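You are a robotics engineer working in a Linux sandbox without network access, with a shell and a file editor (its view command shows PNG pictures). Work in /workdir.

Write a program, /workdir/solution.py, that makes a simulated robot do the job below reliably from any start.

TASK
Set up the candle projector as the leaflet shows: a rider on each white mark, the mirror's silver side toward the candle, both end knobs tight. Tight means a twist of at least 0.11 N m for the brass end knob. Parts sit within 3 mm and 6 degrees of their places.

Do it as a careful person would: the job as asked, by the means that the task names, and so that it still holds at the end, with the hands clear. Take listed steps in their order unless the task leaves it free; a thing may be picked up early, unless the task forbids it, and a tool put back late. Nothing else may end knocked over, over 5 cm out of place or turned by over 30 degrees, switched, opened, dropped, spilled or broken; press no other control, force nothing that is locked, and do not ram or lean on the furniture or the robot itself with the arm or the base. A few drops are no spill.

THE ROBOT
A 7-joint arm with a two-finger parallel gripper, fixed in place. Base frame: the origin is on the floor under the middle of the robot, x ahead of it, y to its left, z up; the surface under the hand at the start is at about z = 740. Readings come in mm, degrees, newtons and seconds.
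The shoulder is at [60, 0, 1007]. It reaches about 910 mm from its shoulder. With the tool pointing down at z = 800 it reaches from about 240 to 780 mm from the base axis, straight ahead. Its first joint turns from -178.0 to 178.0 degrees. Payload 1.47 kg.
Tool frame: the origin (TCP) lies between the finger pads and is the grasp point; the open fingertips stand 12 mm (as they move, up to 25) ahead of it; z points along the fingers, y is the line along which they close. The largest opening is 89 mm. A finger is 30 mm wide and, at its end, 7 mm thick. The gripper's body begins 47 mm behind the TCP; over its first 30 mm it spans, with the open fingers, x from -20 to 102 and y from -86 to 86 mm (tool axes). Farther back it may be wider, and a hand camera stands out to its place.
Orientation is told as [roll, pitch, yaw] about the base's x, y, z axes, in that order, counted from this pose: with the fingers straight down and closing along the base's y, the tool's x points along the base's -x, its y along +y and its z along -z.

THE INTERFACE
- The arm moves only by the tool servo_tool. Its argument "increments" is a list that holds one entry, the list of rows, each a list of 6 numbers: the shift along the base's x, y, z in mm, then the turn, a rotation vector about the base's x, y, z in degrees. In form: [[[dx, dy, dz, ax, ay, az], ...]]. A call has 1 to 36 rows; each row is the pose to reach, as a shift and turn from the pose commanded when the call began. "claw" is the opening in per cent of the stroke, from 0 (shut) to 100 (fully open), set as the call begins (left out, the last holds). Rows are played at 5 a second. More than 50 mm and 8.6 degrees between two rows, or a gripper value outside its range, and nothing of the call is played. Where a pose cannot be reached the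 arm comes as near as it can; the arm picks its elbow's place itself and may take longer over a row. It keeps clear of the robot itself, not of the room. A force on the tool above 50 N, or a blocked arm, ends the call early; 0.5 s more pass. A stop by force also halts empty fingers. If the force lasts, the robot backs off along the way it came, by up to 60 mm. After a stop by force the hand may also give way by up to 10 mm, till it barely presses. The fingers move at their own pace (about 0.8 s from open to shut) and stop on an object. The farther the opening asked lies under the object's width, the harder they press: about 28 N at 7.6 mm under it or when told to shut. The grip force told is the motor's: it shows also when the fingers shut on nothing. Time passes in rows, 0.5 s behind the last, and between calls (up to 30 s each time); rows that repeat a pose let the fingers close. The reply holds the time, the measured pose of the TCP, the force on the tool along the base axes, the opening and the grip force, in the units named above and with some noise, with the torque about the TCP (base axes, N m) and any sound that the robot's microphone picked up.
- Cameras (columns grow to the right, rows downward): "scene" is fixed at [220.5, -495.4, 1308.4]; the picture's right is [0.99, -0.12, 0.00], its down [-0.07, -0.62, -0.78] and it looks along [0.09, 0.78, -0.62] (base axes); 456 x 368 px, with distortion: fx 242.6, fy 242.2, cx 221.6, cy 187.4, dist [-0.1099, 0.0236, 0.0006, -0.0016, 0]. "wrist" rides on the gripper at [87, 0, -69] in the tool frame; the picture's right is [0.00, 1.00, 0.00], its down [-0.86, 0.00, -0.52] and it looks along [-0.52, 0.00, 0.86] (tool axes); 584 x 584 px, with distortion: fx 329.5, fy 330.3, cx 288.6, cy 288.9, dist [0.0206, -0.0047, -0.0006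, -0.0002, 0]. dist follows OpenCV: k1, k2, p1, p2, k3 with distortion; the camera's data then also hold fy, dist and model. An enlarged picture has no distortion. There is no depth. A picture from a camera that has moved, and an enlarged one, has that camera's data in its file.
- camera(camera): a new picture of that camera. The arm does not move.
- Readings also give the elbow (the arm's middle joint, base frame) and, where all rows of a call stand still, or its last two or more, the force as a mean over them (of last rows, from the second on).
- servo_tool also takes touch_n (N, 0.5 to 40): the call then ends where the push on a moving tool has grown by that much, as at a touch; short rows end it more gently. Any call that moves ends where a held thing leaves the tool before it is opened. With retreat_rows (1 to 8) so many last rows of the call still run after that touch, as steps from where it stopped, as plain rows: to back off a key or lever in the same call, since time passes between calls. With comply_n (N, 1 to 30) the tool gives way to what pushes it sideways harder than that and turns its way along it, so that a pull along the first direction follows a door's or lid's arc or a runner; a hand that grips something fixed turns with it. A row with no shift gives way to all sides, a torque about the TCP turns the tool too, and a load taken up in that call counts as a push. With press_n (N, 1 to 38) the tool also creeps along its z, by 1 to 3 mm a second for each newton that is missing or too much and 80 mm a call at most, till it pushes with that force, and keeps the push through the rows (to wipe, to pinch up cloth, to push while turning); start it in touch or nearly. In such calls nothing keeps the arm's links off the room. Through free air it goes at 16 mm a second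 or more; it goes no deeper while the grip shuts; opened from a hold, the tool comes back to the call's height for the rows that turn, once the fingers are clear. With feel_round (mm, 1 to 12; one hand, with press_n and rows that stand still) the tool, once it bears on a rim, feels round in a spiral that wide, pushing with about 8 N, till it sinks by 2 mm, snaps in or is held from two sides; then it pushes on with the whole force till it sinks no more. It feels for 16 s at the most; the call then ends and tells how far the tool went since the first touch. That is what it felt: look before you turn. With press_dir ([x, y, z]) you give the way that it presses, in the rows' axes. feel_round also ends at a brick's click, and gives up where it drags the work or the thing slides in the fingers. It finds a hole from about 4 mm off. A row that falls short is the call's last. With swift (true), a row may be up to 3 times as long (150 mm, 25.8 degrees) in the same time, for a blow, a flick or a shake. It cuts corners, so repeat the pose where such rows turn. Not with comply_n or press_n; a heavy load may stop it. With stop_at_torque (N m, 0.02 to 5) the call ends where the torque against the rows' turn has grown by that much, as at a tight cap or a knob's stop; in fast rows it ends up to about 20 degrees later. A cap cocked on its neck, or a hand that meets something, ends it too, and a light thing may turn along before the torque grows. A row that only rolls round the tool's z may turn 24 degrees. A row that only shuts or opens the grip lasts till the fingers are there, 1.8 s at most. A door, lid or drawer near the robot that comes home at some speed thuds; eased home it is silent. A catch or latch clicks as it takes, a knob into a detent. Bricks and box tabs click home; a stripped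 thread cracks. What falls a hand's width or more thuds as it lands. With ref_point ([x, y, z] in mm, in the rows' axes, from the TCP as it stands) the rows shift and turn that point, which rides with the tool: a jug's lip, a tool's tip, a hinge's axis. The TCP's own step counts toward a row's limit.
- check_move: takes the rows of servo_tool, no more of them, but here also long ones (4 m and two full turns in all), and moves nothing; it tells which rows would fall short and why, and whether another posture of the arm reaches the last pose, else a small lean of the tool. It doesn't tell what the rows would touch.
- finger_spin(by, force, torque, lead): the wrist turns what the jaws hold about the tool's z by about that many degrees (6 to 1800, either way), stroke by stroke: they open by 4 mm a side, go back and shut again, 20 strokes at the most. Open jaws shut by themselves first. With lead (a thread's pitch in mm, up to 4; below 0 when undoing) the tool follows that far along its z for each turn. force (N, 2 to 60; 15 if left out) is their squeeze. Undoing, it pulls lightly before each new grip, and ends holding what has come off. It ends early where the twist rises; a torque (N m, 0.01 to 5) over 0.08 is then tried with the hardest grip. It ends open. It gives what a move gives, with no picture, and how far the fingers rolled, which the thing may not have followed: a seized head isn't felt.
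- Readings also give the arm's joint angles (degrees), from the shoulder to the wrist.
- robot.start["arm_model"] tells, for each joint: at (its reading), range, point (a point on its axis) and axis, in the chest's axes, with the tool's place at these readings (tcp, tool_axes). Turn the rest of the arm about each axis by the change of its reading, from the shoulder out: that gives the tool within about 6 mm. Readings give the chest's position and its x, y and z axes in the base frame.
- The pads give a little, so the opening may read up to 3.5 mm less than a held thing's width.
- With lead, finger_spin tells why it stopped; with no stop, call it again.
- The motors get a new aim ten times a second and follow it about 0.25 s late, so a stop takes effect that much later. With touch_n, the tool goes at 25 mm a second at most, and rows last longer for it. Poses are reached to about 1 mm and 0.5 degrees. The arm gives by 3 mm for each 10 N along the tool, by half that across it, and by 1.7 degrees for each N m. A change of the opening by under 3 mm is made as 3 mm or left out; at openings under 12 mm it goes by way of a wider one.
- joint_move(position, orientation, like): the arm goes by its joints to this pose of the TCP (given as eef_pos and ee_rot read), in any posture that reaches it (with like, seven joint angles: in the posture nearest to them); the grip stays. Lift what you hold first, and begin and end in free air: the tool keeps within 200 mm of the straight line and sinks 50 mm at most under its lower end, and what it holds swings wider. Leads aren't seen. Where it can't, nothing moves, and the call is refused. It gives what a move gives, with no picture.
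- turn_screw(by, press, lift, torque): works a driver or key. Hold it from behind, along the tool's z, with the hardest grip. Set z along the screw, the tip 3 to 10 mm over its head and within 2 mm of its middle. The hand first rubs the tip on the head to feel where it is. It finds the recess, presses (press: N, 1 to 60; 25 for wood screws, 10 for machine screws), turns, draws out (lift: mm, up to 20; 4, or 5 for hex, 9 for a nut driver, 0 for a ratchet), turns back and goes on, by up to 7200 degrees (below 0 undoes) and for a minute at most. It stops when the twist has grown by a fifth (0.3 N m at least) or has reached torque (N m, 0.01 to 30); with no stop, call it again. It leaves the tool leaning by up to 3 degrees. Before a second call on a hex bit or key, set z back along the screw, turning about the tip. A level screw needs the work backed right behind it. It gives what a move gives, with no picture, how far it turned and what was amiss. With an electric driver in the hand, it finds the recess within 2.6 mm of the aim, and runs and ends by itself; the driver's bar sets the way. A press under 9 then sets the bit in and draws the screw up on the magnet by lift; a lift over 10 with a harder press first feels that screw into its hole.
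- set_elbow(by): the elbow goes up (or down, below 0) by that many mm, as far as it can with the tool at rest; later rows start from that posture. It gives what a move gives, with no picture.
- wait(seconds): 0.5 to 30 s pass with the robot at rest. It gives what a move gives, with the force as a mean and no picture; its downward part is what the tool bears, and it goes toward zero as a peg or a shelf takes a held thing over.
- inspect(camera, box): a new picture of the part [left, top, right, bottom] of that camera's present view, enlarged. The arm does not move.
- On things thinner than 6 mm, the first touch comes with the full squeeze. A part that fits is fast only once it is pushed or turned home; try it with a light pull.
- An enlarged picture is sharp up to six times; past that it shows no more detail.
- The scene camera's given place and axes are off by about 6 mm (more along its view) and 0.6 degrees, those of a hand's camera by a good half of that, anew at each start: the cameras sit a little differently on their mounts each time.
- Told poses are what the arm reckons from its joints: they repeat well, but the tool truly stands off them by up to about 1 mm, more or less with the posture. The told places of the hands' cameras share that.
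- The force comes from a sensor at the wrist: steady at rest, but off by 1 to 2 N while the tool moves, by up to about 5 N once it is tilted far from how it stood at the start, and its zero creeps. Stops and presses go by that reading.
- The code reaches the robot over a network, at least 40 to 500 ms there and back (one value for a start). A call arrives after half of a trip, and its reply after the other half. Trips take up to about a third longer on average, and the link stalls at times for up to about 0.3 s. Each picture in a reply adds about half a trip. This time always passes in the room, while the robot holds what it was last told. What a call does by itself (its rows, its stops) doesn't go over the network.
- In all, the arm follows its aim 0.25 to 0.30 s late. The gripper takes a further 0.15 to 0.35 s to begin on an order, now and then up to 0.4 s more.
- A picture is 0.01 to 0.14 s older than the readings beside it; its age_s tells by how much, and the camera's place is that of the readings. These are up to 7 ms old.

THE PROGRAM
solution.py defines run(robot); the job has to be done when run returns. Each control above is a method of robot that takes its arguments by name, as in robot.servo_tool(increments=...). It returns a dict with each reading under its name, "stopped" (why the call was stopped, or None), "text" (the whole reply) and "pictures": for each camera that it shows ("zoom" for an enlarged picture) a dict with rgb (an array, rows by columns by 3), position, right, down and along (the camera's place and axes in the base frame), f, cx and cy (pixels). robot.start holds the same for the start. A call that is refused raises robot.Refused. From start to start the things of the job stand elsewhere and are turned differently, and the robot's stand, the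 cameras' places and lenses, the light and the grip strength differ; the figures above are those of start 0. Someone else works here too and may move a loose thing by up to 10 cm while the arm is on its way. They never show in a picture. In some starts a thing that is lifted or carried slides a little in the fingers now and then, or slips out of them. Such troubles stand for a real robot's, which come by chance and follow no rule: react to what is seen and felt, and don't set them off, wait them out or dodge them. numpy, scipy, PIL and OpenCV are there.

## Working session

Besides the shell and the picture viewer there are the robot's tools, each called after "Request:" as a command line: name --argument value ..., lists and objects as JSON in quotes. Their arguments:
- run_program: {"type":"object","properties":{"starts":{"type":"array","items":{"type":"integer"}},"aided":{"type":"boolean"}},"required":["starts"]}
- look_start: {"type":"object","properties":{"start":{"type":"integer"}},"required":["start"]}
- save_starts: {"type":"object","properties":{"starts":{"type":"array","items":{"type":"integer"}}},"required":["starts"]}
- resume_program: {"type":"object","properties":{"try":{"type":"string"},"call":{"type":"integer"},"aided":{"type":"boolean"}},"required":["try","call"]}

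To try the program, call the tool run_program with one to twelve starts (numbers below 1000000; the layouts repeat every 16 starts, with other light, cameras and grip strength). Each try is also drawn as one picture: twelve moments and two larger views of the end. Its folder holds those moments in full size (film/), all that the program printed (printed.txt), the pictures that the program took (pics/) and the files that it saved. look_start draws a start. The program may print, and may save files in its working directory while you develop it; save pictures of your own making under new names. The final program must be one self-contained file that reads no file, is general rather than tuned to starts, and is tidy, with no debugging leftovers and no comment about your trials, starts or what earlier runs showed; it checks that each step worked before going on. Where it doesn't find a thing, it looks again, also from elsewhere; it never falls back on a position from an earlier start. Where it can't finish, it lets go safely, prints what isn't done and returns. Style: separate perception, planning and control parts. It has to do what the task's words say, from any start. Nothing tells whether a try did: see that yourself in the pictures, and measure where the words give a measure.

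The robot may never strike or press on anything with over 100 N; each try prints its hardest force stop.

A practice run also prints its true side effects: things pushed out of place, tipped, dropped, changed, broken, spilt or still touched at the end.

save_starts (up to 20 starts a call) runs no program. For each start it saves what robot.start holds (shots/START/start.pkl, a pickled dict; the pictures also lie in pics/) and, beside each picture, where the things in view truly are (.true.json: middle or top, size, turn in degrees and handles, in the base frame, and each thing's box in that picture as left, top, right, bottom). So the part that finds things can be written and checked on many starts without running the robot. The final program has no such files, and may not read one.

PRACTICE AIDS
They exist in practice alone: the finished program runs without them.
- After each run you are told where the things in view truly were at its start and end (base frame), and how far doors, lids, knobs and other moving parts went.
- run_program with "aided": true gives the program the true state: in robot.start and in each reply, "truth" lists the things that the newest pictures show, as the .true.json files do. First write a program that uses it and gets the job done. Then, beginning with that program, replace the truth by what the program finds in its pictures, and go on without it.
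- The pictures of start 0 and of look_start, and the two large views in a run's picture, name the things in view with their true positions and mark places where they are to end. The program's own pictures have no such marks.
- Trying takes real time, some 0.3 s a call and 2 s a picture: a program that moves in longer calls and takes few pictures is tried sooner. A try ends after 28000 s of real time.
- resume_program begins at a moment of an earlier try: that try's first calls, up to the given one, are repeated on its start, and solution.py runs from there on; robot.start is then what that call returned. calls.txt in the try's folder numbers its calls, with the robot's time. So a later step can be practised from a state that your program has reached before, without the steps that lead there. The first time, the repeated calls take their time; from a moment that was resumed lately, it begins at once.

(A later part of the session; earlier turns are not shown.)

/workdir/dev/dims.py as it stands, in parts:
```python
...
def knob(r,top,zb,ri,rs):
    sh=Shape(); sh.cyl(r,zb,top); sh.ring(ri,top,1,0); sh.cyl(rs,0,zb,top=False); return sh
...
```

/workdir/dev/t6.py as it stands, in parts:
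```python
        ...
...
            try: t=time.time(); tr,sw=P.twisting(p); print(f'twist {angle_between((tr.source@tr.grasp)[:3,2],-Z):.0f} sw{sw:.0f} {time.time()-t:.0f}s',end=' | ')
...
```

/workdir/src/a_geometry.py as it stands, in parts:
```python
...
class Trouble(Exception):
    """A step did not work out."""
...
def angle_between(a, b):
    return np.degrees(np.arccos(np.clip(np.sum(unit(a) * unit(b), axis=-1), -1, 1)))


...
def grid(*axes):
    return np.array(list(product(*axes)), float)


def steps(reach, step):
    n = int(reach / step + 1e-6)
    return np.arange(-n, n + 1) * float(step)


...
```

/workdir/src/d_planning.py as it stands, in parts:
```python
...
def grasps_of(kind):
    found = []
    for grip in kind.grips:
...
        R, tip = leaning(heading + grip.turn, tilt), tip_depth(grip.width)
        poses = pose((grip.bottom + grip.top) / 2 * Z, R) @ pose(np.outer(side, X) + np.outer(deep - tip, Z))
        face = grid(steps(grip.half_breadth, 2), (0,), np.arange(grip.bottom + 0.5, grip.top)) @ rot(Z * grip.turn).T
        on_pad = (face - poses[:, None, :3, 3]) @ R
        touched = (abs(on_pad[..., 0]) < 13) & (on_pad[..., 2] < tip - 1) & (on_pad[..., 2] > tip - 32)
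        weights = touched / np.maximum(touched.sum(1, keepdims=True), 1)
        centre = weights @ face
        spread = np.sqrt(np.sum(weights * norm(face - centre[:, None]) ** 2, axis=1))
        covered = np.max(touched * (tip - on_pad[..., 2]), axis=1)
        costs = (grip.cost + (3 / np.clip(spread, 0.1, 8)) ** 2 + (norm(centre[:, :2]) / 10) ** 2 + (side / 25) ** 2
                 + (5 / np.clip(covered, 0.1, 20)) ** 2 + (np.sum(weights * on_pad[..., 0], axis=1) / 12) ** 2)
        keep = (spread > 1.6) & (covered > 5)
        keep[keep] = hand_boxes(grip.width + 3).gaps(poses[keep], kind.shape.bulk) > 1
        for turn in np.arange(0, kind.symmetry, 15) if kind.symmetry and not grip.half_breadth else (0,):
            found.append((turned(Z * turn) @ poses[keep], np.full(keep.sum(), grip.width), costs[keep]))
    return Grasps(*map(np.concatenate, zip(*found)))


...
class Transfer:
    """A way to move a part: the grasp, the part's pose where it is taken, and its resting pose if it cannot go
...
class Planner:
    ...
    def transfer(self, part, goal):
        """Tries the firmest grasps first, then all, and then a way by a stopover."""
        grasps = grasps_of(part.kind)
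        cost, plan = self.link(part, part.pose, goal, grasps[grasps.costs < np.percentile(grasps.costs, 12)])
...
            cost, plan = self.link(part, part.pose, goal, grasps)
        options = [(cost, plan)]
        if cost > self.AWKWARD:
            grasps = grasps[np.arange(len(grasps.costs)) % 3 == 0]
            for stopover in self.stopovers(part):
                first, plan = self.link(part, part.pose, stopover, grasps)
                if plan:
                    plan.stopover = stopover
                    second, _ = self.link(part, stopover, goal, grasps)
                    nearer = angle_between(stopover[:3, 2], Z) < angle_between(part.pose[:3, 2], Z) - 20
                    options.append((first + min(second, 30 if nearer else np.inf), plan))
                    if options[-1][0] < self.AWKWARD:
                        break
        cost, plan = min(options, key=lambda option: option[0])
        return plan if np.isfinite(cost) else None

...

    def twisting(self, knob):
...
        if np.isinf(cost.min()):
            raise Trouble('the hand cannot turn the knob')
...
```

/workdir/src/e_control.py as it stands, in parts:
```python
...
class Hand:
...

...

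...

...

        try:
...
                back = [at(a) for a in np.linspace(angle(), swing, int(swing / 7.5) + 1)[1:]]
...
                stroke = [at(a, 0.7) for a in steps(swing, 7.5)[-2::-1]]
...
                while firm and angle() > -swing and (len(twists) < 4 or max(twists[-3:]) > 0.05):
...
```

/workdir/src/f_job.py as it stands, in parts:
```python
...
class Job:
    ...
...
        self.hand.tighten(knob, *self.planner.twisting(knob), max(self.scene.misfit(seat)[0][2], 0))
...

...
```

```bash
        T, _ = best_fit(kind.shape, starts, [view], slack, 2.0, axes=axes, enough=1)
    slips = sorted(grid(np.arange(0, 17, 4), steps(24, 8)), key=lambda slip: slip[0] + abs(slip[1]))
    starts = [shifted(turned_about(T, pads, swing * across), slide * down) for slide, swing in slips]
    T, support = best_fit(kind.shape, starts, [view], slack, 2.5, axes=axes, enough=0.8)
    return inv(view.tool) @ T, support


def calibrate(views''')
open('src/c_perception.py','w').write(s)
EOF
cat > src/e_control.py <<'EOF'


# ======================================================================================
# Control
# ======================================================================================

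class Arm:
    """Moves the arm and the fingers, and keeps their last readings. aim is the pose last commanded."""
    MOST_ROWS = 36

    def __init__(self, robot):
        self.robot = robot
        self.note(robot.start)
        self.aim = self.pose

    def note(self, reply):
        R = Rotation.from_euler('xyz', reply['ee_rot'], degrees=True).as_matrix()
        self.pose = pose(reply['eef_pos'], R @ TOOL_DOWN)
        self.joints = np.array(reply['joint angles'])
        self.opening = reply['grip_width']
        self.force = np.array(reply.get('mean force', reply['wrist_force']))
        self.torque = np.array(reply['wrist_torque'])
        self.stopped = bool(reply['stopped']) or 'out of reach' in reply['text']

    def rest(self, seconds=0.5):
        self.note(self.robot.wait(seconds=seconds))

    def play(self, poses, opening=None, **options):
        """Runs through the poses; tells whether it got to the last one without being stopped."""
        if opening is not None:
            options['claw'] = float(np.clip(100 * opening / HAND_STROKE, 0, 100))
        for first in range(0, len(poses), self.MOST_ROWS):
            chunk = np.array(poses[first:first + self.MOST_ROWS])
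            self.note(self.robot.servo_tool(increments=[difference(self.aim, chunk).tolist()], **options))
            self.aim = self.pose if self.stopped else chunk[-1]
            if self.stopped:
                return False
        return True

    def move(self, target, step=40.0, **options):
        return self.play(line(self.aim, target, step), **options)

    def settle(self, target, **options):
        """A slow move through free air that makes up for an aim that has crept off the true pose."""
        for _ in range(3):
            if not self.move(target, 8, **options):
                return False
            miss = difference(self.pose, target)
            report('      settle', miss) if norm(miss[:3]) > .8 or norm(miss[3:]) > .6 else 0
            if norm(miss[:3]) < 0.8 and norm(miss[3:]) < 0.8:
                break
            self.aim = self.pose
        return True

    def grip(self, opening):
        self.play([self.aim] * 2, opening)

    def take_posture(self, target, joints):
        angles = Rotation.from_matrix(target[:3, :3] @ TOOL_DOWN).as_euler('xyz', degrees=True)
        try:
            self.note(self.robot.joint_move(position=target[:3, 3].tolist(), orientation=angles.tolist(),
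                                            like=np.asarray(joints).tolist()))
        except self.robot.Refused:
            return False
        self.aim = self.pose if self.stopped else target
        return not self.stopped

    def twist_about(self, point):
        """The torque on the tool about the upright axis through the point, in N m."""
        return self.torque[2] + np.cross(self.pose[:3, 3] - point, self.force)[2] / 1000


class Camera:
    """Takes pictures with the hand's camera."""

    def __init__(self, robot, arm, scene):
        self.robot, self.arm, self.scene = robot, arm, scene

    def view(self, picture):
        return View(picture, self.arm.pose @ self.scene.mount, self.arm.pose, self.arm.opening, self.scene.white)

    def wide(self):
        self.arm.rest()
        return self.view(self.robot.camera(camera='wrist')['pictures']['wrist'])

    def close(self, points, margin=10.0):
        """An enlarged picture of the points."""
        self.arm.rest()
        whole = self.view(self.robot.start['pictures']['wrist'])
        pixels = np.clip(whole.project(points), 0, whole.size)
        low, high = pixels.min(0), pixels.max(0)
        half = np.clip((high - low).max() / 2 + margin * whole.focus[0] / norm(points - whole.eye).mean(),
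                       50, whole.size.min() / 2)
        middle = np.clip((low + high) / 2, half, whole.size - half)
        box = [int(edge) for edge in (*middle - half, *middle + half)]
        return self.view(self.robot.inspect(camera='wrist', box=box)['pictures']['zoom'])


@dataclass
class Load:
    """A part in the hand, its pose in the tool's frame, and its width between the fingers."""
    part: Part
    held: np.ndarray
    width: float

    @property
    def bulk(self):
        return self.part.kind.shape.bulk.at(self.held)


class Hand:
    """What the hand can do: look, take, carry, insert, set down and tighten. A step that fails raises Trouble."""
    PECKS = ((0, 0), (0, 0), (1, 0), (-1, 0), (0, 1), (0, -1), (2, 0), (-2, 0), (1.2, 1.2), (-1.2, -1.2),
             (1.2, -1.2), (-1.2, 1.2))
    TIGHT = 0.17

    def __init__(self, arm, camera, planner, scene):
        self.arm, self.camera, self.planner, self.scene = arm, camera, planner, scene
        self.load = None

    def travel(self, goal, opening=HAND_STROKE):
        """Takes the empty hand to the goal, feeling its way wherever it is below the ceiling."""
        arm, body = self.arm, hand_boxes(HAND_STROKE)
        above = raised(body, goal, self.scene.ceiling(goal[:3, 3]))
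        leap = self.planner.leap(arm.aim, arm.joints, above, body)
        if leap and abs(leap[2] - arm.joints).max() > 12:
            if norm(difference(arm.aim, leap[0])) < 1 or arm.move(leap[0]):
                arm.take_posture(leap[1], leap[2])
        if not arm.play(self.planner.route(arm.aim, arm.joints, above, body), opening):
            raise Trouble('the arm did not get where it was sent')
        if above[2, 3] > goal[2, 3] + 1 and not arm.move(goal, 5, touch_n=6):
            raise Trouble('the hand met something on its way down')

    def look(self, point, distance, heading=None, tilt=16.0):
        self.travel(self.planner.vantage(self.arm.joints, point, distance, heading, tilt))
        return self.camera.wide()

    def examine(self, part, *slack):
        view = self.camera.close(part.kind.shape.bulk.at(part.pose).corners())
        return locate_resting(self.scene, part, view, *slack)

    def approach(self, part, plan):
        """Brings the open fingers round the part, after a close look at it."""
        arm, part.pose = self.arm, plan.source
        part.shunned.append(part.pose @ plan.grasp)
        self.travel(backed_off(part.pose @ plan.grasp), plan.width + FINGER_ROOM)
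        support = self.examine(part)
        sure, part.sure = part.sure, False
        if support < (0.5 if sure else 0.75):
            part.lose(part.middle)
            raise Trouble(f'the {part.kind.name} is not where it was')
        tool = part.pose @ plan.grasp
        if not (arm.settle(backed_off(tool, 30), touch_n=4) and arm.move(tool, 3, touch_n=3)):
            arm.move(backed_off(tool), 10)
            raise Trouble(f'the fingers met something near the {part.kind.name}')
        part.shunned.pop()

    def take(self, part, plan):
        arm = self.arm
        self.approach(part, plan)
        arm.grip(0)
        if not self.spans(plan.width):
            part.shunned.append(arm.aim)
            self.let_go(plan.width)
            raise Trouble(f'the fingers did not close on the {part.kind.name}')
        held = inv(plan.grasp)
        held[:3, 3] = (inv(arm.pose) @ part.pose)[:3, 3] * (1, 0, 1) + held[:3, 3] * Y
        self.load = Load(part, held, plan.width)
        part.lose(part.middle)
        self.check(arm.move(shifted(arm.aim, 30 * Z), 5))
        self.gauge(self.camera.close(self.load.bulk.at(arm.pose).corners()), spin=part.kind is CUP)

    def spans(self, width):
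        return -4.5 < self.arm.opening - width < 2.5

    def check(self, arrived=True):
        """Makes sure that the part is still in the hand and that the last move came to its end."""
        part = self.load.part
        part.trace = apply(self.arm.pose @ self.load.held, part.kind.shape.middle)
        if not arrived:
            self.arm.rest(1.0)
        if not self.spans(self.load.width):
            self.load = None
            raise Trouble(f'the {part.kind.name} slipped out of the fingers')
        if not arrived:
            raise Trouble(f'the arm was stopped while it held the {part.kind.name}')

    def gauge(self, view, spin=False):
        self.check()
        held, support = locate_held(self.load.part.kind, self.load.held, view, spin)
        if support > 0.45:
            self.load.held = held

    def carry(self, goal):
        """Carries the part to a pose; goal is the part's."""
        arm, tool = self.arm, goal @ inv(self.load.held)
        self.check(arm.play(self.planner.route(arm.aim, arm.joints, tool, hand_boxes(self.load.width) + self.load.bulk)))

    def align(self, seat):
        """Measures the part in the hand and the seat below it in one picture."""
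        scene, arm, load = self.scene, self.arm, self.load
        around = apply(scene.goal(seat), grid((-30, 30), (-30, 30), (seat.depth,)))
        view = self.camera.close(np.vstack([load.bulk.at(arm.pose).corners(), around]), 6)
        self.gauge(view)
        carried = load.bulk.at(arm.pose)
        if seat.under:
            under = seat.under.part
            blockers = scene.solids(under).near(under.middle, 200) + carried
            T, support = fit(under.kind.shape, under.pose, [view], (2, 2, 0.4, 0.5, 0.5, 2), 2.5, blockers)
            if support > 0.5:
                under.pose = T
        else:
            T, support = fit(RAIL, scene.rail, [view], (2, 2, 0.4, 0.1, 0.05, 0.3), 2.5,
                             scene.part_boxes() + carried, scene.rail[:3, :3])
            if support > 0.5:
                scene.move_rail(T)
        return support

    def insert(self, seat):
        """Lowers the part into its seat, trying round about where it comes to stand on the rim."""
        scene, arm, load = self.scene, self.arm, self.load
        cost, goal = self.planner.leaving(load.part, load.held, load.width, scene.goal(seat))
        if np.isinf(cost):
            raise Trouble(f'the {seat.kind.name} cannot be set in as it is held')
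        variant = inv(scene.goal(seat)) @ goal

        def tool_at(height, aside=np.zeros(3)):
            return shifted(scene.goal(seat) @ variant, height * Z + aside) @ inv(load.held)

        self.carry(shifted(goal, (seat.depth + 25) * Z))
        if self.align(seat) < 0.5:
            raise Trouble(f'the place for the {seat.kind.name} is not where it was')
        sight = bearing((tool_at(0) @ scene.mount)[:3, 3] - goal[:3, 3])
        for peck in self.PECKS:
            aside = rot(Z * sight) @ (*peck, 0)
            self.check(arm.settle(tool_at(seat.depth + 6)))
            self.align(seat)
            self.check(arm.settle(tool_at(seat.depth + 3, aside)))
            for push in (4, 8):
                arm.move(tool_at(seat.thread - 8, aside), 1.5, touch_n=push)
                self.check()
                proud = arm.pose[2, 3] - tool_at(seat.thread)[2, 3]
                report('insert', seat.name, peck, push, proud, difference(arm.pose, tool_at(proud + seat.thread)), arm.force)
                if proud < 2:
                    return self.release(shifted(scene.goal(seat) @ variant, seat.thread * Z))
                if proud + seat.thread > seat.depth - 1.5:
                    break
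            self.check(arm.move(shifted(arm.aim, (seat.depth + 4 - proud - seat.thread) * Z), 4))
        raise Trouble(f'the {seat.kind.name} does not go in')

    def set_down(self, rest):
        """Leaves the part in a resting pose."""
        arm, load = self.arm, self.load
        cost, rest = self.planner.leaving(load.part, load.held, load.width, rest)
        if np.isinf(cost):
            raise Trouble(f'the {load.part.kind.name} cannot be set down as it is held')
        self.carry(shifted(rest, 25 * Z))
        self.gauge(self.camera.close(load.bulk.at(arm.pose).corners()))
        self.check(arm.settle(shifted(rest, 6 * Z) @ inv(load.held), touch_n=4))
        arm.move(shifted(rest, -8 * Z) @ inv(load.held), 1.5, touch_n=3)
        self.check()
        self.release(rest)

    def release(self, T):
        load, self.load = self.load, None
        load.part.pose = T
        self.let_go(load.width)

    def let_go(self, width):
        self.arm.grip(width + FINGER_ROOM)
        self.arm.move(backed_off(self.arm.aim), 10)

    def tighten(self, knob, plan, travel):
        """Screws a knob down by up to so many mm, stroke by stroke, until it takes a firm twist."""
        self.approach(knob, plan)
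        arm, axis, middle, total = self.arm, knob.middle, self.arm.aim, 0.0

        def at(angle, press=0.0):
            return shifted(turned_about(middle, axis, Z * angle), -(min(total / 360, travel) + press) * Z)

        def angle():
            return difference(middle, arm.aim)[5]

        try:
            while total < 360 * (travel + 2.5):
                back = [at(a) for a in np.linspace(angle(), SWING, 7)[1:]]
                if not arm.play([arm.aim] * 4 + back + back[-1:] * 2, plan.width + FINGER_ROOM, swift=True):
                    raise Trouble('the hand was stopped on its way round the knob')
                slack = arm.twist_about(axis)
                stroke = [at(a, 0.7) for a in np.linspace(SWING, -SWING, 13)[1:]]
                firm = not arm.play([arm.aim] * 5 + stroke, 0, stop_at_torque=0.12)
                if not self.spans(plan.width):
                    raise Trouble('the fingers did not close on the knob')
                twists = [arm.twist_about(axis) - slack]
                while firm and angle() > -SWING and (len(twists) < 4 or max(twists[-3:]) > 0.05):
                    arm.play([at(angle() - 3)] * 3)
                    twists.append(arm.twist_about(axis) - slack)
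                    if twists[-1] > self.TIGHT:
                        report('tight', total + SWING - angle(), np.round(twists, 2))
                        return
                total += max(SWING - angle(), 10)
                report('   stroke', total, np.round(twists, 2), arm.force, arm.joints.round()) if firm or total % 450 < 90 else 0
            raise Trouble('the knob does not get tight')
        finally:
            self.let_go(plan.width)
EOF
cat > src/f_job.py <<'EOF'


# ======================================================================================
# The job
# ======================================================================================

class Job:
    TABLE = 740.0
    PATIENCE = 8

    def __init__(self, robot):
        self.robot, self.arm, kinematics = robot, Arm(robot), Kinematics(robot.start)
        mount = inv(self.arm.pose) @ camera_pose(robot.start['pictures']['wrist'])
        self.scene = Scene(self.TABLE, mount, kinematics.shoulder)
        self.planner, self.camera = Planner(kinematics, self.scene), Camera(robot, self.arm, self.scene)
        self.hand = Hand(self.arm, self.camera, self.planner, self.scene)
        self.seats = seats_of_leaflet()

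    def survey(self):
        scene, look = self.scene, self.hand.look
        picture = self.robot.start['pictures']['scene']
        scene.rail = spot_rail(View(picture, camera_pose(picture)), scene.table)
        outward = bearing(scene.bench[:3, 0])
        first = look(apply(scene.rail, RAIL_TOP * Z), 330, outward, 20)
        scene.rail = spot_rail(first, scene.table, scene.rail[:3, 3], 300)
        nearest = apply(scene.rail, (np.clip(apply(inv(scene.rail), scene.shoulder)[0], -100, 100), 0, RAIL_TOP))
        close = []
        for side, tilt in ((90, 30), (90, 0), (90, -20), (-90, -20), (-90, 0), (-90, 30)):
            close.append(look(nearest, 220, outward + side, tilt))
            scene.mount, scene.rail, _ = calibrate([first] + close, scene.mount, scene.rail, 14 if len(close) < 5 else 4)
        wide = [first] + self.sweep()
        scene.mount, scene.rail, _ = calibrate(wide + close, scene.mount, scene.rail, 3)
        scene.table, scene.white = scene.rail[2, 3], white_of(wide + close, scene.rail)
        for view in wide:
            view.white = scene.white
        scene.trays = spot_trays(wide, scene)
        search = Search(scene, wide)
        for kind, count in KIT.items():
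            parts = [Part(kind) for _ in range(count)]
            scene.parts += parts
            search.find(parts, kind.rests[:2 if kind in (HOLDER, CANDLE) else 1], scene.region())

    def sweep(self, heading=None):
        return [self.hand.look(apply(self.scene.bench, (depth, along, TRAY_TOP)), 300, heading)
                for depth, way in ((-90, 1), (-270, -1)) for along in steps(450, 225) * way]

    def seek(self, part):
        """Looks for a lost part: round its trace from several sides, then all over the bench."""
        scene, outward, views = self.scene, bearing(self.scene.bench[:3, 0]), []
        if part.trace is not None:
            spot = np.array([*part.trace[:2], scene.table + TRAY_TOP])
            for side in (90, 0, -90, 180):
                views.append(self.hand.look(spot, 280, outward + side))
                if len(views) > 2 and part.pose is None:
                    Search(scene, views).find([part], part.kind.rests, scene.region(spot, 160), 6)
                if part.pose is not None:
                    break
        if part.pose is None:
            Search(scene, views + self.sweep(outward + 90)).find([part], part.kind.rests, scene.region())
        part.sure = part.pose is not None
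        report('seek', part.kind.name, part.trace, part.sure and untwist(part.pose))

    def choose(self, seat):
        """A loose part for the seat, lying ones first, and the way to move it."""
        goal, loose = self.scene.goal(seat), [p for p in self.scene.parts if p.kind is seat.kind and not p.fitted]
        for part in loose:
            if part.pose is None:
                self.seek(part)
        known = [part for part in loose if part.pose is not None]
        for part in sorted(known, key=lambda p: (len(p.shunned), p.pose[2, 2] > 0.9, norm(p.middle - goal[:3, 3]))):
            plan = self.planner.transfer(part, goal)
            if plan:
                return part, plan
        raise Trouble(f'no {seat.kind.name} can be {"taken" if known else "found"}')

    def fill(self, seat):
        part, plan = self.choose(seat)
        report('plan', part.middle, 'tilt', angle_between((plan.source @ plan.grasp)[:3, 2], -Z), 'w', plan.width, 'stopover' if plan.stopover is not None else '')
        self.hand.take(part, plan)
        if plan.stopover is not None:
            self.hand.set_down(plan.stopover)
            raise Trouble('the part has to be taken anew')
        self.hand.insert(seat)
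        seat.part, part.fitted = part, True
        self.verify(seat, self.hand.examine(part, (3, 3, 1, 1, 1, 4)))

    def verify(self, seat, support):
        part = seat.part
        shift, turn = self.scene.misfit(seat)
        report('placed', seat.name, support, shift, turn)
        if support < 0.5:
            part.lose(part.middle)
        elif norm(shift[:2]) < (1.3 if seat.kind is RIDER else 2.4) and abs(shift[2] - seat.thread) < 2.4 and norm(turn) < 4.5:
            return
        seat.part, part.fitted = None, False
        raise Trouble(f'{seat.name} does not sit right')

    def screw(self, seat):
        knob = seat.part
        self.hand.tighten(knob, self.planner.twisting(knob), max(self.scene.misfit(seat)[0][2], 0))
        knob.pose, seat.tight = self.scene.goal(seat), True
        report('knob', self.hand.examine(knob), self.scene.misfit(seat))

    def recover(self):
        """Empties the hand after a step has failed."""
        hand = self.hand
        for rest in self.planner.stopovers(hand.load.part) if hand.load else ():
            if hand.load:
                try:
                    hand.set_down(rest)
                except Trouble:
                    pass

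    def next_seat(self):
        return next((seat for seat in self.seats if not seat.done and seat.failures < self.PATIENCE
                     and (seat.under is None or seat.under.done)), None)

    def assemble(self):
        while seat := self.next_seat():
            report('==', seat.name)
            try:
                self.screw(seat) if seat.part else self.fill(seat)
            except Trouble as trouble:
                report('TROUBLE', trouble)
                seat.failures += 1
                self.recover()
            dump_scene(self, f'scene{_N[0]}.pkl')
EOF
python3 - <<'EOF'
s=open('/workdir/tmp/dbg.py').read()
a=s.index("_fit=fit;"); b=s.index("def dump_scene")
s=s[:a]+'''_fit=fit; _best=best_fit; _last=[None,[]]; _rec=[]; _depth=[0]
def _name(shape): return next((k.name for k in KIT if k.shape is shape),'rail')
def _log(shape,T,R,s,views,slack,blockers,axes,n=1):
    v=views[0]
    if len(views)==1 and not v.distortion.any():
        if _last[0] is not v: _last[:]=[v,[]]
        _last[1].append((shape,R,blockers,(255,0,255) if not _last[1] else (0,255,0)))
        cv2.imwrite(f'z{_N[0]:04d}.jpg',_draw(v,_last[1]))
        d=np.r_[(apply(R,shape.middle)-apply(T,shape.middle))@axes,difference(T,R)[3:]@axes]
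        report('   fit',_name(shape),f'{s:.2f}',d,f'x{n}' if n>1 else '')
        _rec.append((_N[0],_name(shape),T,R,dict(f=v.focus[0],fy=v.focus[1],cx=v.centre[0],cy=v.centre[1]),v.place,v.tool,v.hand.poses,v.hand.halves,v.white,slack,blockers.poses,blockers.halves,axes))
def fit(shape,T,views,slack,reach=3.0,blockers=Boxes(),axes=np.eye(3)):
    R,s=_fit(shape,T,views,slack,reach,blockers,axes)
    if _depth[0]: _depth[0]+=1
    else: _log(shape,T,R,s,views,slack,blockers,axes)
    return R,s
def best_fit(shape,starts,views,slack,reach,blockers=Boxes(),axes=np.eye(3),**k):
    _depth[0]=1; R,s=_best(shape,starts,views,slack,reach,blockers,axes,**k); n=_depth[0]-1; _depth[0]=0
    _log(shape,starts[0],R,s,views,slack,blockers,axes,n); return R,s
_wide=Camera.wide; _views=[]
def _w(self):
    v=_wide(self); _views.append((_N[0],v.place,v.tool,self.arm.opening)); return v
Camera.wide=_w
def finish_debug(job):
    pickle.dump((_rec,_views),open('fits.pkl','wb')); report('cpu',_time.process_time())
'''+s[b:]
s=s.replace("[None if s.part is None else sc.parts.index(s.part) for s in job.seats])","[None if s.part is None else sc.parts.index(s.part) for s in job.seats],[(p.trace,p.sure) for p in sc.parts],[s.tight for s in job.seats])")
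s=s.replace("tr,ps,se=pickle.load(open(f,'rb'))","tr,ps,se,ex,ti=pickle.load(open(f,'rb'))")
s=s.replace("    for s,i in zip(job.seats,se): s.part=None if i is None else sc.parts[i]","    for s,i,t in zip(job.seats,se,ti): s.part=None if i is None else sc.parts[i]; s.tight=t\n    for p,(a,b) in zip(sc.parts,ex): p.trace,p.sure=a,b")
open('/workdir/tmp/dbg.py','w').write(s)
EOF
cat > tmp/r1.py <<'EOF'
def run(robot):
    job=Job(Spy(robot))
    try:
        job.survey(); dump_scene(job,f'scene{_N[0]}.pkl'); report('survey',[p.kind.name for p in job.scene.parts if p.pose is None],untwist(job.scene.rail))
        job.assemble()
        print('not done:',[s.name for s in job.seats if not s.done],'failures',sum(s.failures for s in job.seats))
    except Exception:
        report(traceback.format_exc()); print(traceback.format_exc()[-300:])
    finish_debug(job)
EOF
./build.sh && cat > dev/t6.py <<'EOF'
from common import *
def scene(s):
    table,mount,rail,trays,parts=pickle.load(open(f'/workdir/data/scene{s}.pkl','rb')); N={k.name:k for k in KIT}
    K=Kinematics(pickle.load(open(f'/workdir/shots/{s%16}/start.pkl','rb')))
    return Scene(table,mount,K.shoulder,None,rail,[(TRAYS[i],T) for i,T in trays],[Part(N[n],T) for n,T in parts if T is not None]),K
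if __name__=='__main__':
  t=time.time(); print([(k.name,len(grasps_of(k).poses)) for k in KIT],time.time()-t)
  for s in map(int,sys.argv[1:]):
    sc,K=scene(s); P=Planner(K,sc); print(s,end=': '); t0=time.time()
    for seat in seats_of_leaflet():
        c=[p for p in sc.parts if p.kind is seat.kind and not p.fitted]
        if not c: c=[Part(seat.kind,sc.goal(seat))]; sc.parts+=c
        p=min(c,key=lambda p:(p.pose[2,2]>.9,norm(p.middle-sc.goal(seat)[:3,3])))
        for leg in range(3):
            t=time.time(); tr=P.transfer(p,sc.goal(seat))
            if tr is None: print(p.kind.name,'NONE',p.middle,round(p.pose[2,2],1),end=' | '); break
            c,g=P.leaving(p,inv(tr.grasp),tr.width,sc.goal(seat) if tr.stopover is None else tr.stopover)
            A,B=tr.source@tr.grasp,g@tr.grasp
            print(f'{p.kind.name.split()[-1][:4]}{tr.width:.0f} {angle_between(A[:3,2],-Z):.0f}/{angle_between(B[:3,2],-Z):.0f}'+(f' c{c:.1f}' if c>1.5 else '')+(f' {time.time()-t:.0f}s' if time.time()-t>3 else '')+(' STOP' if tr.stopover is not None else ''),end=' | ')
            if tr.stopover is None: break
            p.pose=tr.stopover
        p.pose,p.fitted,seat.part=sc.goal(seat),True,p
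        if seat.thread:
            try: tr=P.twisting(p); print(f'twist {angle_between((tr.source@tr.grasp)[:3,2],-Z):.0f}',end=' | ')
            except Trouble: print('NO TWIST',end=' | ')
    print(f'{time.time()-t0:.0f}s',flush=True)
EOF
cd dev; export OMP_NUM_THREADS=1 OPENBLAS_NUM_THREADS=1; (timeout 550 python3 t6.py 16 1 2 3 4 21 6 7 > ../tmp/a.txt 2>&1 &  timeout 550 python3 t6.py 8 9 10 11 12 13 14 15 > ../tmp/b.txt 2>&1; wait); cat ../tmp/a.txt ../tmp/b.txt
```

```text
[np.float64(740.2), np.float64(740.4), np.float64(740.7), np.float64(739.9), np.float64(739.8), np.float64(741.4), np.float64(740.6), np.float64(740.4), np.float64(740.1), np.float64(740.2), np.float64(740.2), np.float64(740.2), np.float64(740.2), np.float64(740.0), np.float64(740.1), np.float64(740.3)]
[('slotted holder', 14828), ('mirror', 13730), ('green condenser', 13730), ('red objective', 13730), ('arrow slide', 13730), ('candle holder', 936), ('end knob', 5232), ('candle', 5948), ('rider', 15940), ('white screen', 13066)] 14.037356615066528
16: knob26 0/0 | twist 0 | knob26 0/0 | twist 0 | ride56 0/0 | ride56 0/0 | ride56 0/0 | ride56 0/0 | ride56 0/0 | ride56 0/0 | hold58 10/10 | hold23 0/0 | hold58 0/0 | hold58 10/10 | hold58 0/0 | hold58 0/0 | mirr50 0/0 | cand16 10/10 12s | cond50 0/0 | slid50 0/0 | obje50 0/0 | scre68 0/0 | 26s
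1: knob26 10/10 8s | twist 10 | knob26 0/0 8s | twist 0 | ride56 10/10 | ride56 0/0 | ride56 0/0 | ride56 0/0 | ride56 10/10 | ride56 30/30 | hold58 10/10 | hold23 0/0 | hold58 0/0 | hold58 10/10 | hold58 10/10 | hold58 10/10 | mirr50 10/10 | cand16 0/0 | cond50 0/0 | slid50 0/0 | obje50 0/0 | scre68 0/0 | 32s
2: knob26 0/0 10s | twist 10 | knob26 20/20 10s | NO TWIST | ride56 10/10 | ride56 0/0 | ride56 10/10 | ride56 10/10 | ride56 20/20 | ride56 30/30 3s | hold58 10/10 | hold23 0/0 | hold58 10/10 | hold58 20/20 | hold18 10/10 9s | hold18 20/20 7s | mirr50 20/20 | cand16 10/10 | cond8 10/10 13s | slid50 30/30 10s | obje8 10/10 11s | scre6 20/20 10s | 96s
3: knob26 10/10 10s | twist 20 | knob26 0/0 | twist 0 | ride56 10/10 | ride56 0/0 | ride56 0/0 | ride56 0/0 | ride56 10/10 | ride56 30/30 | hold58 20/20 | hold23 0/0 | hold58 0/0 | hold58 0/0 | hold58 0/0 | hold58 0/0 | mirr50 20/20 | cand16 20/20 23s | cond50 0/0 | slid50 0/0 | obje50 0/0 | scre68 1/0 | 52s
4: knob26 0/0 | twist 0 | knob26 0/0 | twist 0 | ride56 0/0 | ride56 0/0 | ride56 0/0 | ride56 0/0 | ride56 0/0 | ride56 0/0 | hold58 10/10 | hold23 0/0 | hold58 0/0 | hold58 10/10 | hold58 0/0 | hold58 0/0 | mirr50 0/0 | cand16 10/10 11s | cond50 0/0 | slid50 0/0 | obje50 0/0 | scre68 0/0 | 26s
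21: knob26 0/0 | twist 0 | knob26 0/0 | twist 0 | ride56 0/0 | ride56 0/0 | ride56 0/0 | ride56 0/0 | ride56 0/0 | ride56 0/0 | hold58 10/10 | hold23 0/0 | hold58 0/0 | hold58 0/0 | hold58 10/10 | hold58 0/0 | mirr50 0/0 | cand16 0/0 12s | cond50 0/0 | slid50 0/0 | obje50 0/0 | scre68 0/0 | 25s
6: knob26 10/10 9s | twist 20 | knob26 0/0 | twist 0 | ride56 10/10 | ride56 0/0 | ride56 0/0 | ride56 10/10 | ride56 20/20 | ride56 0/0 | hold58 20/20 | hold23 0/0 | hold58 0/0 | hold58 0/0 | hold58 0/0 | hold58 0/0 | mirr50 20/20 | cand16 60/30 | cond50 0/0 | slid50 0/0 | obje50 0/0 | scre68 0/0 | 31s
7: knob26 0/0 | twist 0 | knob26 0/0 | twist 0 | ride56 0/0 | ride56 0/0 | ride56 0/0 | ride56 0/0 | ride56 0/0 | ride56 0/0 | hold58 10/10 | hold23 0/0 | hold58 10/10 | hold58 0/0 | hold58 10/10 | hold58 0/0 | mirr50 0/0 | cand16 0/0 14s | cond50 0/0 | slid50 0/0 | obje50 0/0 | scre68 0/0 | 28s
[('slotted holder', 14828), ('mirror', 13730), ('green condenser', 13730), ('red objective', 13730), ('arrow slide', 13730), ('candle holder', 936), ('end knob', 5232), ('candle', 5948), ('rider', 15940), ('white screen', 13066)] 13.856298208236694
8: knob26 0/0 | twist 0 | knob26 0/0 | twist 0 | ride56 0/0 | ride56 0/0 | ride56 0/0 | ride56 0/0 | ride56 0/0 | ride56 0/0 | hold58 10/10 STOP | hold58 40/50 c1.9 | hold23 0/0 | hold58 10/10 STOP | hold58 30/60 c2.6 | hold58 0/0 | hold58 0/0 | hold58 0/0 | mirr50 0/0 | cand16 10/10 14s | cond50 0/0 | slid50 0/0 | obje50 0/0 | scre68 0/0 | 31s
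9: knob26 10/10 8s | twist 10 | knob26 0/0 | twist 0 | ride56 10/10 | ride56 0/0 | ride56 0/0 | ride56 0/0 | ride56 10/10 | ride56 20/20 | hold58 10/10 | hold23 0/0 | hold58 0/0 | hold58 0/0 | hold58 10/10 | hold58 10/10 | mirr50 10/10 | cand16 0/0 | cond50 0/0 | slid50 0/0 | obje50 0/0 | scre68 0/0 | 23s
10: knob26 20/20 11s | NO TWIST | knob26 0/0 10s | twist 0 | ride56 30/30 c1.6 6s | ride56 20/20 | ride56 10/10 | ride56 10/10 | ride56 20/20 | ride56 30/30 4s | hold18 20/20 11s | hold23 10/10 | hold58 10/10 | hold58 10/10 | hold58 0/0 | hold58 0/0 | mirr50 40/40 c1.9 3s | cand16 10/10 20s | cond50 20/20 | slid50 10/10 | obje50 10/10 | scre68 10/10 | 82s
11: knob26 0/0 | twist 0 | knob26 0/0 | twist 0 | ride56 0/0 | ride56 0/0 | ride56 0/0 | ride56 0/0 | ride56 0/0 | ride56 0/0 | hold58 60/30 | hold23 0/0 | hold58 0/0 | hold58 10/10 | hold58 0/0 | hold58 0/0 | mirr50 0/0 | cand16 0/0 | cond50 0/0 | slid50 0/0 | obje50 0/0 | scre68 0/0 | 17s
12: knob26 10/10 9s | twist 20 | knob26 0/0 | twist 0 | ride56 10/10 | ride56 0/0 | ride56 0/0 | ride56 0/0 | ride56 10/10 | ride56 20/20 | hold58 20/70 c3.6 | hold23 0/0 | hold58 0/0 | hold58 0/0 | hold58 10/10 | hold58 0/0 | mirr50 20/20 | cand16 0/0 12s | cond50 0/0 | slid50 0/0 | obje50 0/0 | scre68 0/0 | 35s
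13: knob26 0/0 | twist 0 | knob26 0/0 | twist 0 | ride56 0/0 | ride56 0/0 | ride56 0/0 | ride56 0/0 | ride56 0/0 | ride56 0/0 | hold58 0/0 | hold23 0/0 | hold58 0/0 | hold58 0/0 | hold58 0/0 | hold58 0/0 | mirr50 0/0 | cand16 0/0 18s | cond50 0/0 | slid50 0/0 | obje50 0/0 | scre68 0/0 | 31s
14: knob26 20/20 11s | NO TWIST | knob26 10/10 10s | twist 0 | ride56 30/30 6s | ride56 20/20 | ride56 10/10 | ride56 10/10 | ride56 20/20 | ride56 30/30 3s | hold58 30/60 c2.6 | hold23 10/10 | hold58 10/10 | hold58 0/0 | hold58 0/0 | hold58 0/0 | mirr50 40/40 4s | cand16 10/10 31s | cond50 10/10 | slid50 10/10 | obje50 0/0 | scre68 0/0 | 80s
15: knob26 0/0 9s | twist 0 | knob26 0/0 | twist 0 | ride56 0/0 | ride56 0/0 | ride56 0/0 | ride56 0/0 | ride56 0/0 | ride56 10/10 | hold58 0/0 | hold23 0/0 | hold58 0/0 | hold58 10/10 | hold58 0/0 | hold58 0/0 | mirr50 10/10 | cand16 0/0 | cond50 0/0 | slid50 0/0 | obje50 0/0 | scre68 0/0 | 24s
```

```bash
cd /workdir && python3 - <<'EOF'
s=open('src/d_planning.py').read()
s=s.replace("""        heading, tilt, side, deep = grid((0, 180), np.arange(-180, 180, 10), steps(12, 4), np.arange(-8, 23, 2)).T
""","""        headings = (0, 180) if kind.symmetry > 180 else (0,)
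        heading, tilt, side, deep = grid(headings, np.arange(-180, 180, 10), steps(12, 4), np.arange(-8, 23, 2)).T
""")
s=s.replace("if cost > grasps.costs.min() + 1.5:","if cost > grasps.costs.min() + 3:")
a=s.index("    def twisting(self")
s=s[:a]+'''    def twisting(self, knob):
        """A way to take a knob, and how far the hand can swing either way about the knob's axis from there."""
        grasps, variants = grasps_of(knob.kind), knob.kind.variants(knob.pose)
        grasps = grasps[(grasps.costs < 2.5) & (angle_between(grasps.poses[:, :3, 2], -Z) < 55)]
        ease, reaches = self.ease(knob, knob.pose, grasps), (1, 2, 3)
        cost = np.array([np.max([np.roll(ease, k, axis=1) for k in range(-reach, reach + 1)], axis=0)
                         + grasps.costs[:, None] + 4 / reach for reach in reaches])
        if np.isinf(cost.min()):
            raise Trouble('the hand cannot turn the knob')
        reach, k, variant = np.unravel_index(cost.argmin(), cost.shape)
        return Transfer(grasps.poses[k], grasps.widths[k], variants[variant]), reaches[reach] * 360 / len(variants)
'''
s=s.replace("SWING = 45.0\n","")
open('src/d_planning.py','w').write(s)
s=open('src/e_control.py').read()
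s=s.replace("def tighten(self, knob, plan, travel):","def tighten(self, knob, plan, swing, travel):").replace("SWING","swing")
s=s.replace("np.linspace(angle(), swing, 7)[1:]","np.linspace(angle(), swing, int(swing / 7.5) + 1)[1:]").replace("np.linspace(swing, -swing, 13)[1:]","steps(swing, 7.5)[-2::-1]")
open('src/e_control.py','w').write(s)
s=open('src/f_job.py').read()
s=s.replace("self.hand.tighten(knob, self.planner.twisting(knob),","self.hand.tighten(knob, *self.planner.twisting(knob),")
open('src/f_job.py','w').write(s)
s=open('dev/t6.py').read()
s=s.replace("tr=P.twisting(p); print(f'twist {angle_between((tr.source@tr.grasp)[:3,2],-Z):.0f}'","t=time.time(); tr,sw=P.twisting(p); print(f'twist {angle_between((tr.source@tr.grasp)[:3,2],-Z):.0f} sw{sw:.0f} {time.time()-t:.0f}s'")
open('dev/t6.py','w').write(s)
EOF
./build.sh; cd dev; export OMP_NUM_THREADS=1 OPENBLAS_NUM_THREADS=1; (timeout 550 python3 t6.py 2 6 16 > ../tmp/a.txt 2>&1 &  timeout 550 python3 t6.py 10 14 8 > ../tmp/b.txt 2>&1; wait); cat ../tmp/a.txt ../tmp/b.txt; cd ..; ./build.sh tmp/dbg.py tmp/r1.py
```

```text
[('slotted holder', 7414), ('mirror', 13730), ('green condenser', 6865), ('red objective', 6865), ('arrow slide', 6865), ('candle holder', 468), ('end knob', 2616), ('candle', 2974), ('rider', 7970), ('white screen', 6533)] 4.566992521286011
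2: knob26 0/0 | twist 0 sw45 2s | knob26 20/20 4s | twist 30 sw45 2s | ride56 10/10 | ride56 0/0 | ride56 10/10 | ride56 10/10 | ride56 20/20 | ride56 30/30 | hold58 10/10 | hold23 0/0 | hold58 10/10 | hold58 20/20 | hold58 20/20 | hold58 40/40 c1.5 | mirr50 20/20 | cand16 10/10 | cond50 20/20 | slid50 30/30 | obje50 30/30 c1.6 | scre6 20/20 4s | 19s
6: knob26 10/10 4s | twist 20 sw45 2s | knob26 0/0 | twist 0 sw45 3s | ride56 10/10 | ride56 0/0 | ride56 0/0 | ride56 10/10 | ride56 20/20 | ride56 0/0 | hold58 20/20 | hold23 0/0 | hold58 0/0 | hold58 0/0 | hold58 0/0 | hold58 0/0 | mirr50 20/20 | cand16 60/30 | cond50 0/0 | slid50 0/0 | obje50 0/0 | scre68 0/0 | 20s
16: knob26 0/0 | twist 0 sw45 2s | knob26 0/0 | twist 0 sw45 2s | ride56 0/0 | ride56 0/0 | ride56 0/0 | ride56 0/0 | ride56 0/0 | ride56 0/0 | hold58 10/10 | hold23 0/0 | hold58 0/0 | hold58 10/10 | hold58 0/0 | hold58 0/0 | mirr50 0/0 | cand16 10/10 5s | cond50 0/0 | slid50 0/0 | obje50 0/0 | scre68 0/0 | 15s
[('slotted holder', 7414), ('mirror', 13730), ('green condenser', 6865), ('red objective', 6865), ('arrow slide', 6865), ('candle holder', 468), ('end knob', 2616), ('candle', 2974), ('rider', 7970), ('white screen', 6533)] 6.138051748275757
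10: knob26 20/20 5s | twist 30 sw45 2s | knob26 0/0 | twist 0 sw45 2s | ride56 30/30 c1.6 | ride56 20/20 | ride56 10/10 | ride56 10/10 | ride56 20/20 | ride56 30/30 | hold58 40/40 | hold23 10/10 | hold58 10/10 | hold58 10/10 | hold58 0/0 | hold58 0/0 | mirr50 40/40 c1.9 | cand16 10/10 9s | cond50 20/20 | slid50 10/10 | obje50 10/10 | scre68 10/10 | 27s
14: knob26 20/20 5s | twist 30 sw45 2s | knob26 10/10 5s | twist 0 sw45 2s | ride56 30/30 | ride56 20/20 | ride56 10/10 | ride56 10/10 | ride56 20/20 | ride56 30/30 | hold58 30/60 c2.6 | hold23 10/10 | hold58 10/10 | hold58 0/0 | hold58 0/0 | hold58 0/0 | mirr50 40/40 | cand16 10/10 | cond50 10/10 | slid50 10/10 | obje50 0/0 | scre68 0/0 | 22s
8: knob26 0/0 | twist 0 sw45 1s | knob26 0/0 | twist 0 sw45 1s | ride56 0/0 | ride56 0/0 | ride56 0/0 | ride56 0/0 | ride56 0/0 | ride56 0/0 | hold58 10/10 STOP | hold58 40/50 c1.9 | hold23 0/0 | hold58 10/10 STOP | hold58 30/60 c2.6 | hold58 0/0 | hold58 0/0 | hold58 0/0 | mirr50 0/0 | cand16 10/10 6s | cond50 0/0 | slid50 0/0 | obje50 0/0 | scre68 0/0 | 16s
```

```bash
cd /workdir; ls; ls src tmp dev runs; wc -l src/*.py solution.py
```

```text
__pycache__
build.sh
data
dev
mont.py
pics
runs
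shots
solution.py
src
start0
tmp
xlib.py
dev:
cal0.py
cal1.py
cal2.py
common.py
dims.py
geo.py
grip.py
show.py
sol.py
t1.py
t2.py
t3.py
t4.py
t5.py
t6.py

runs:
002_start1
003_start0
004_start0
005_start0
006_start0
007_start0
008_start0
009_start0
010_start0
011_start0
012_start0
012_start5
013_start1
013_start10
013_start11
013_start12
013_start13
013_start2
013_start3
013_start4
013_start6
013_start7
013_start8
013_start9
014_start14
014_start15
014_start16
014_start21
015_start0
016_start0
017_start0
018_start0
019_start0
020_start0

src:
a_geometry.py
b_models.py
c_perception.py
d_planning.py
e_control.py
f_job.py

tmp:
a.txt
b.txt
d1.png
d10.png
d11.png
d12.png
d13.png
d14.png
d15.png
d16.png
d2.png
d21.png
d3.png
d4.png
d6.png
d7.png
d8.png
d9.png
dbg.py
ex.py
l.png
m.png
m1.png
m2.png
m3.png
m4.png
r1.py
r2.py
s00_scene.png
s00_wrist.png
s01_scene.png
s01_wrist.png
s02_scene.png
s02_wrist.png
s03_scene.png
s03_wrist.png
s04_scene.png
s04_wrist.png
s05_scene.png
s05_wrist.png
s06_scene.png
s06_wrist.png
s07_scene.png
s07_wrist.png
s08_scene.png
s08_wrist.png
s09_scene.png
s09_wrist.png
s10_scene.png
s10_wrist.png
s11_scene.png
s11_wrist.png
s12_scene.png
s12_wrist.png
s13_scene.png
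s13_wrist.png
s14_scene.png
s14_wrist.png
s15_scene.png
s15_wrist.png
   240 src/a_geometry.py
   435 src/b_models.py
   425 src/c_perception.py
   226 src/d_planning.py
   305 src/e_control.py
   127 src/f_job.py
  1834 solution.py
  3592 total
```

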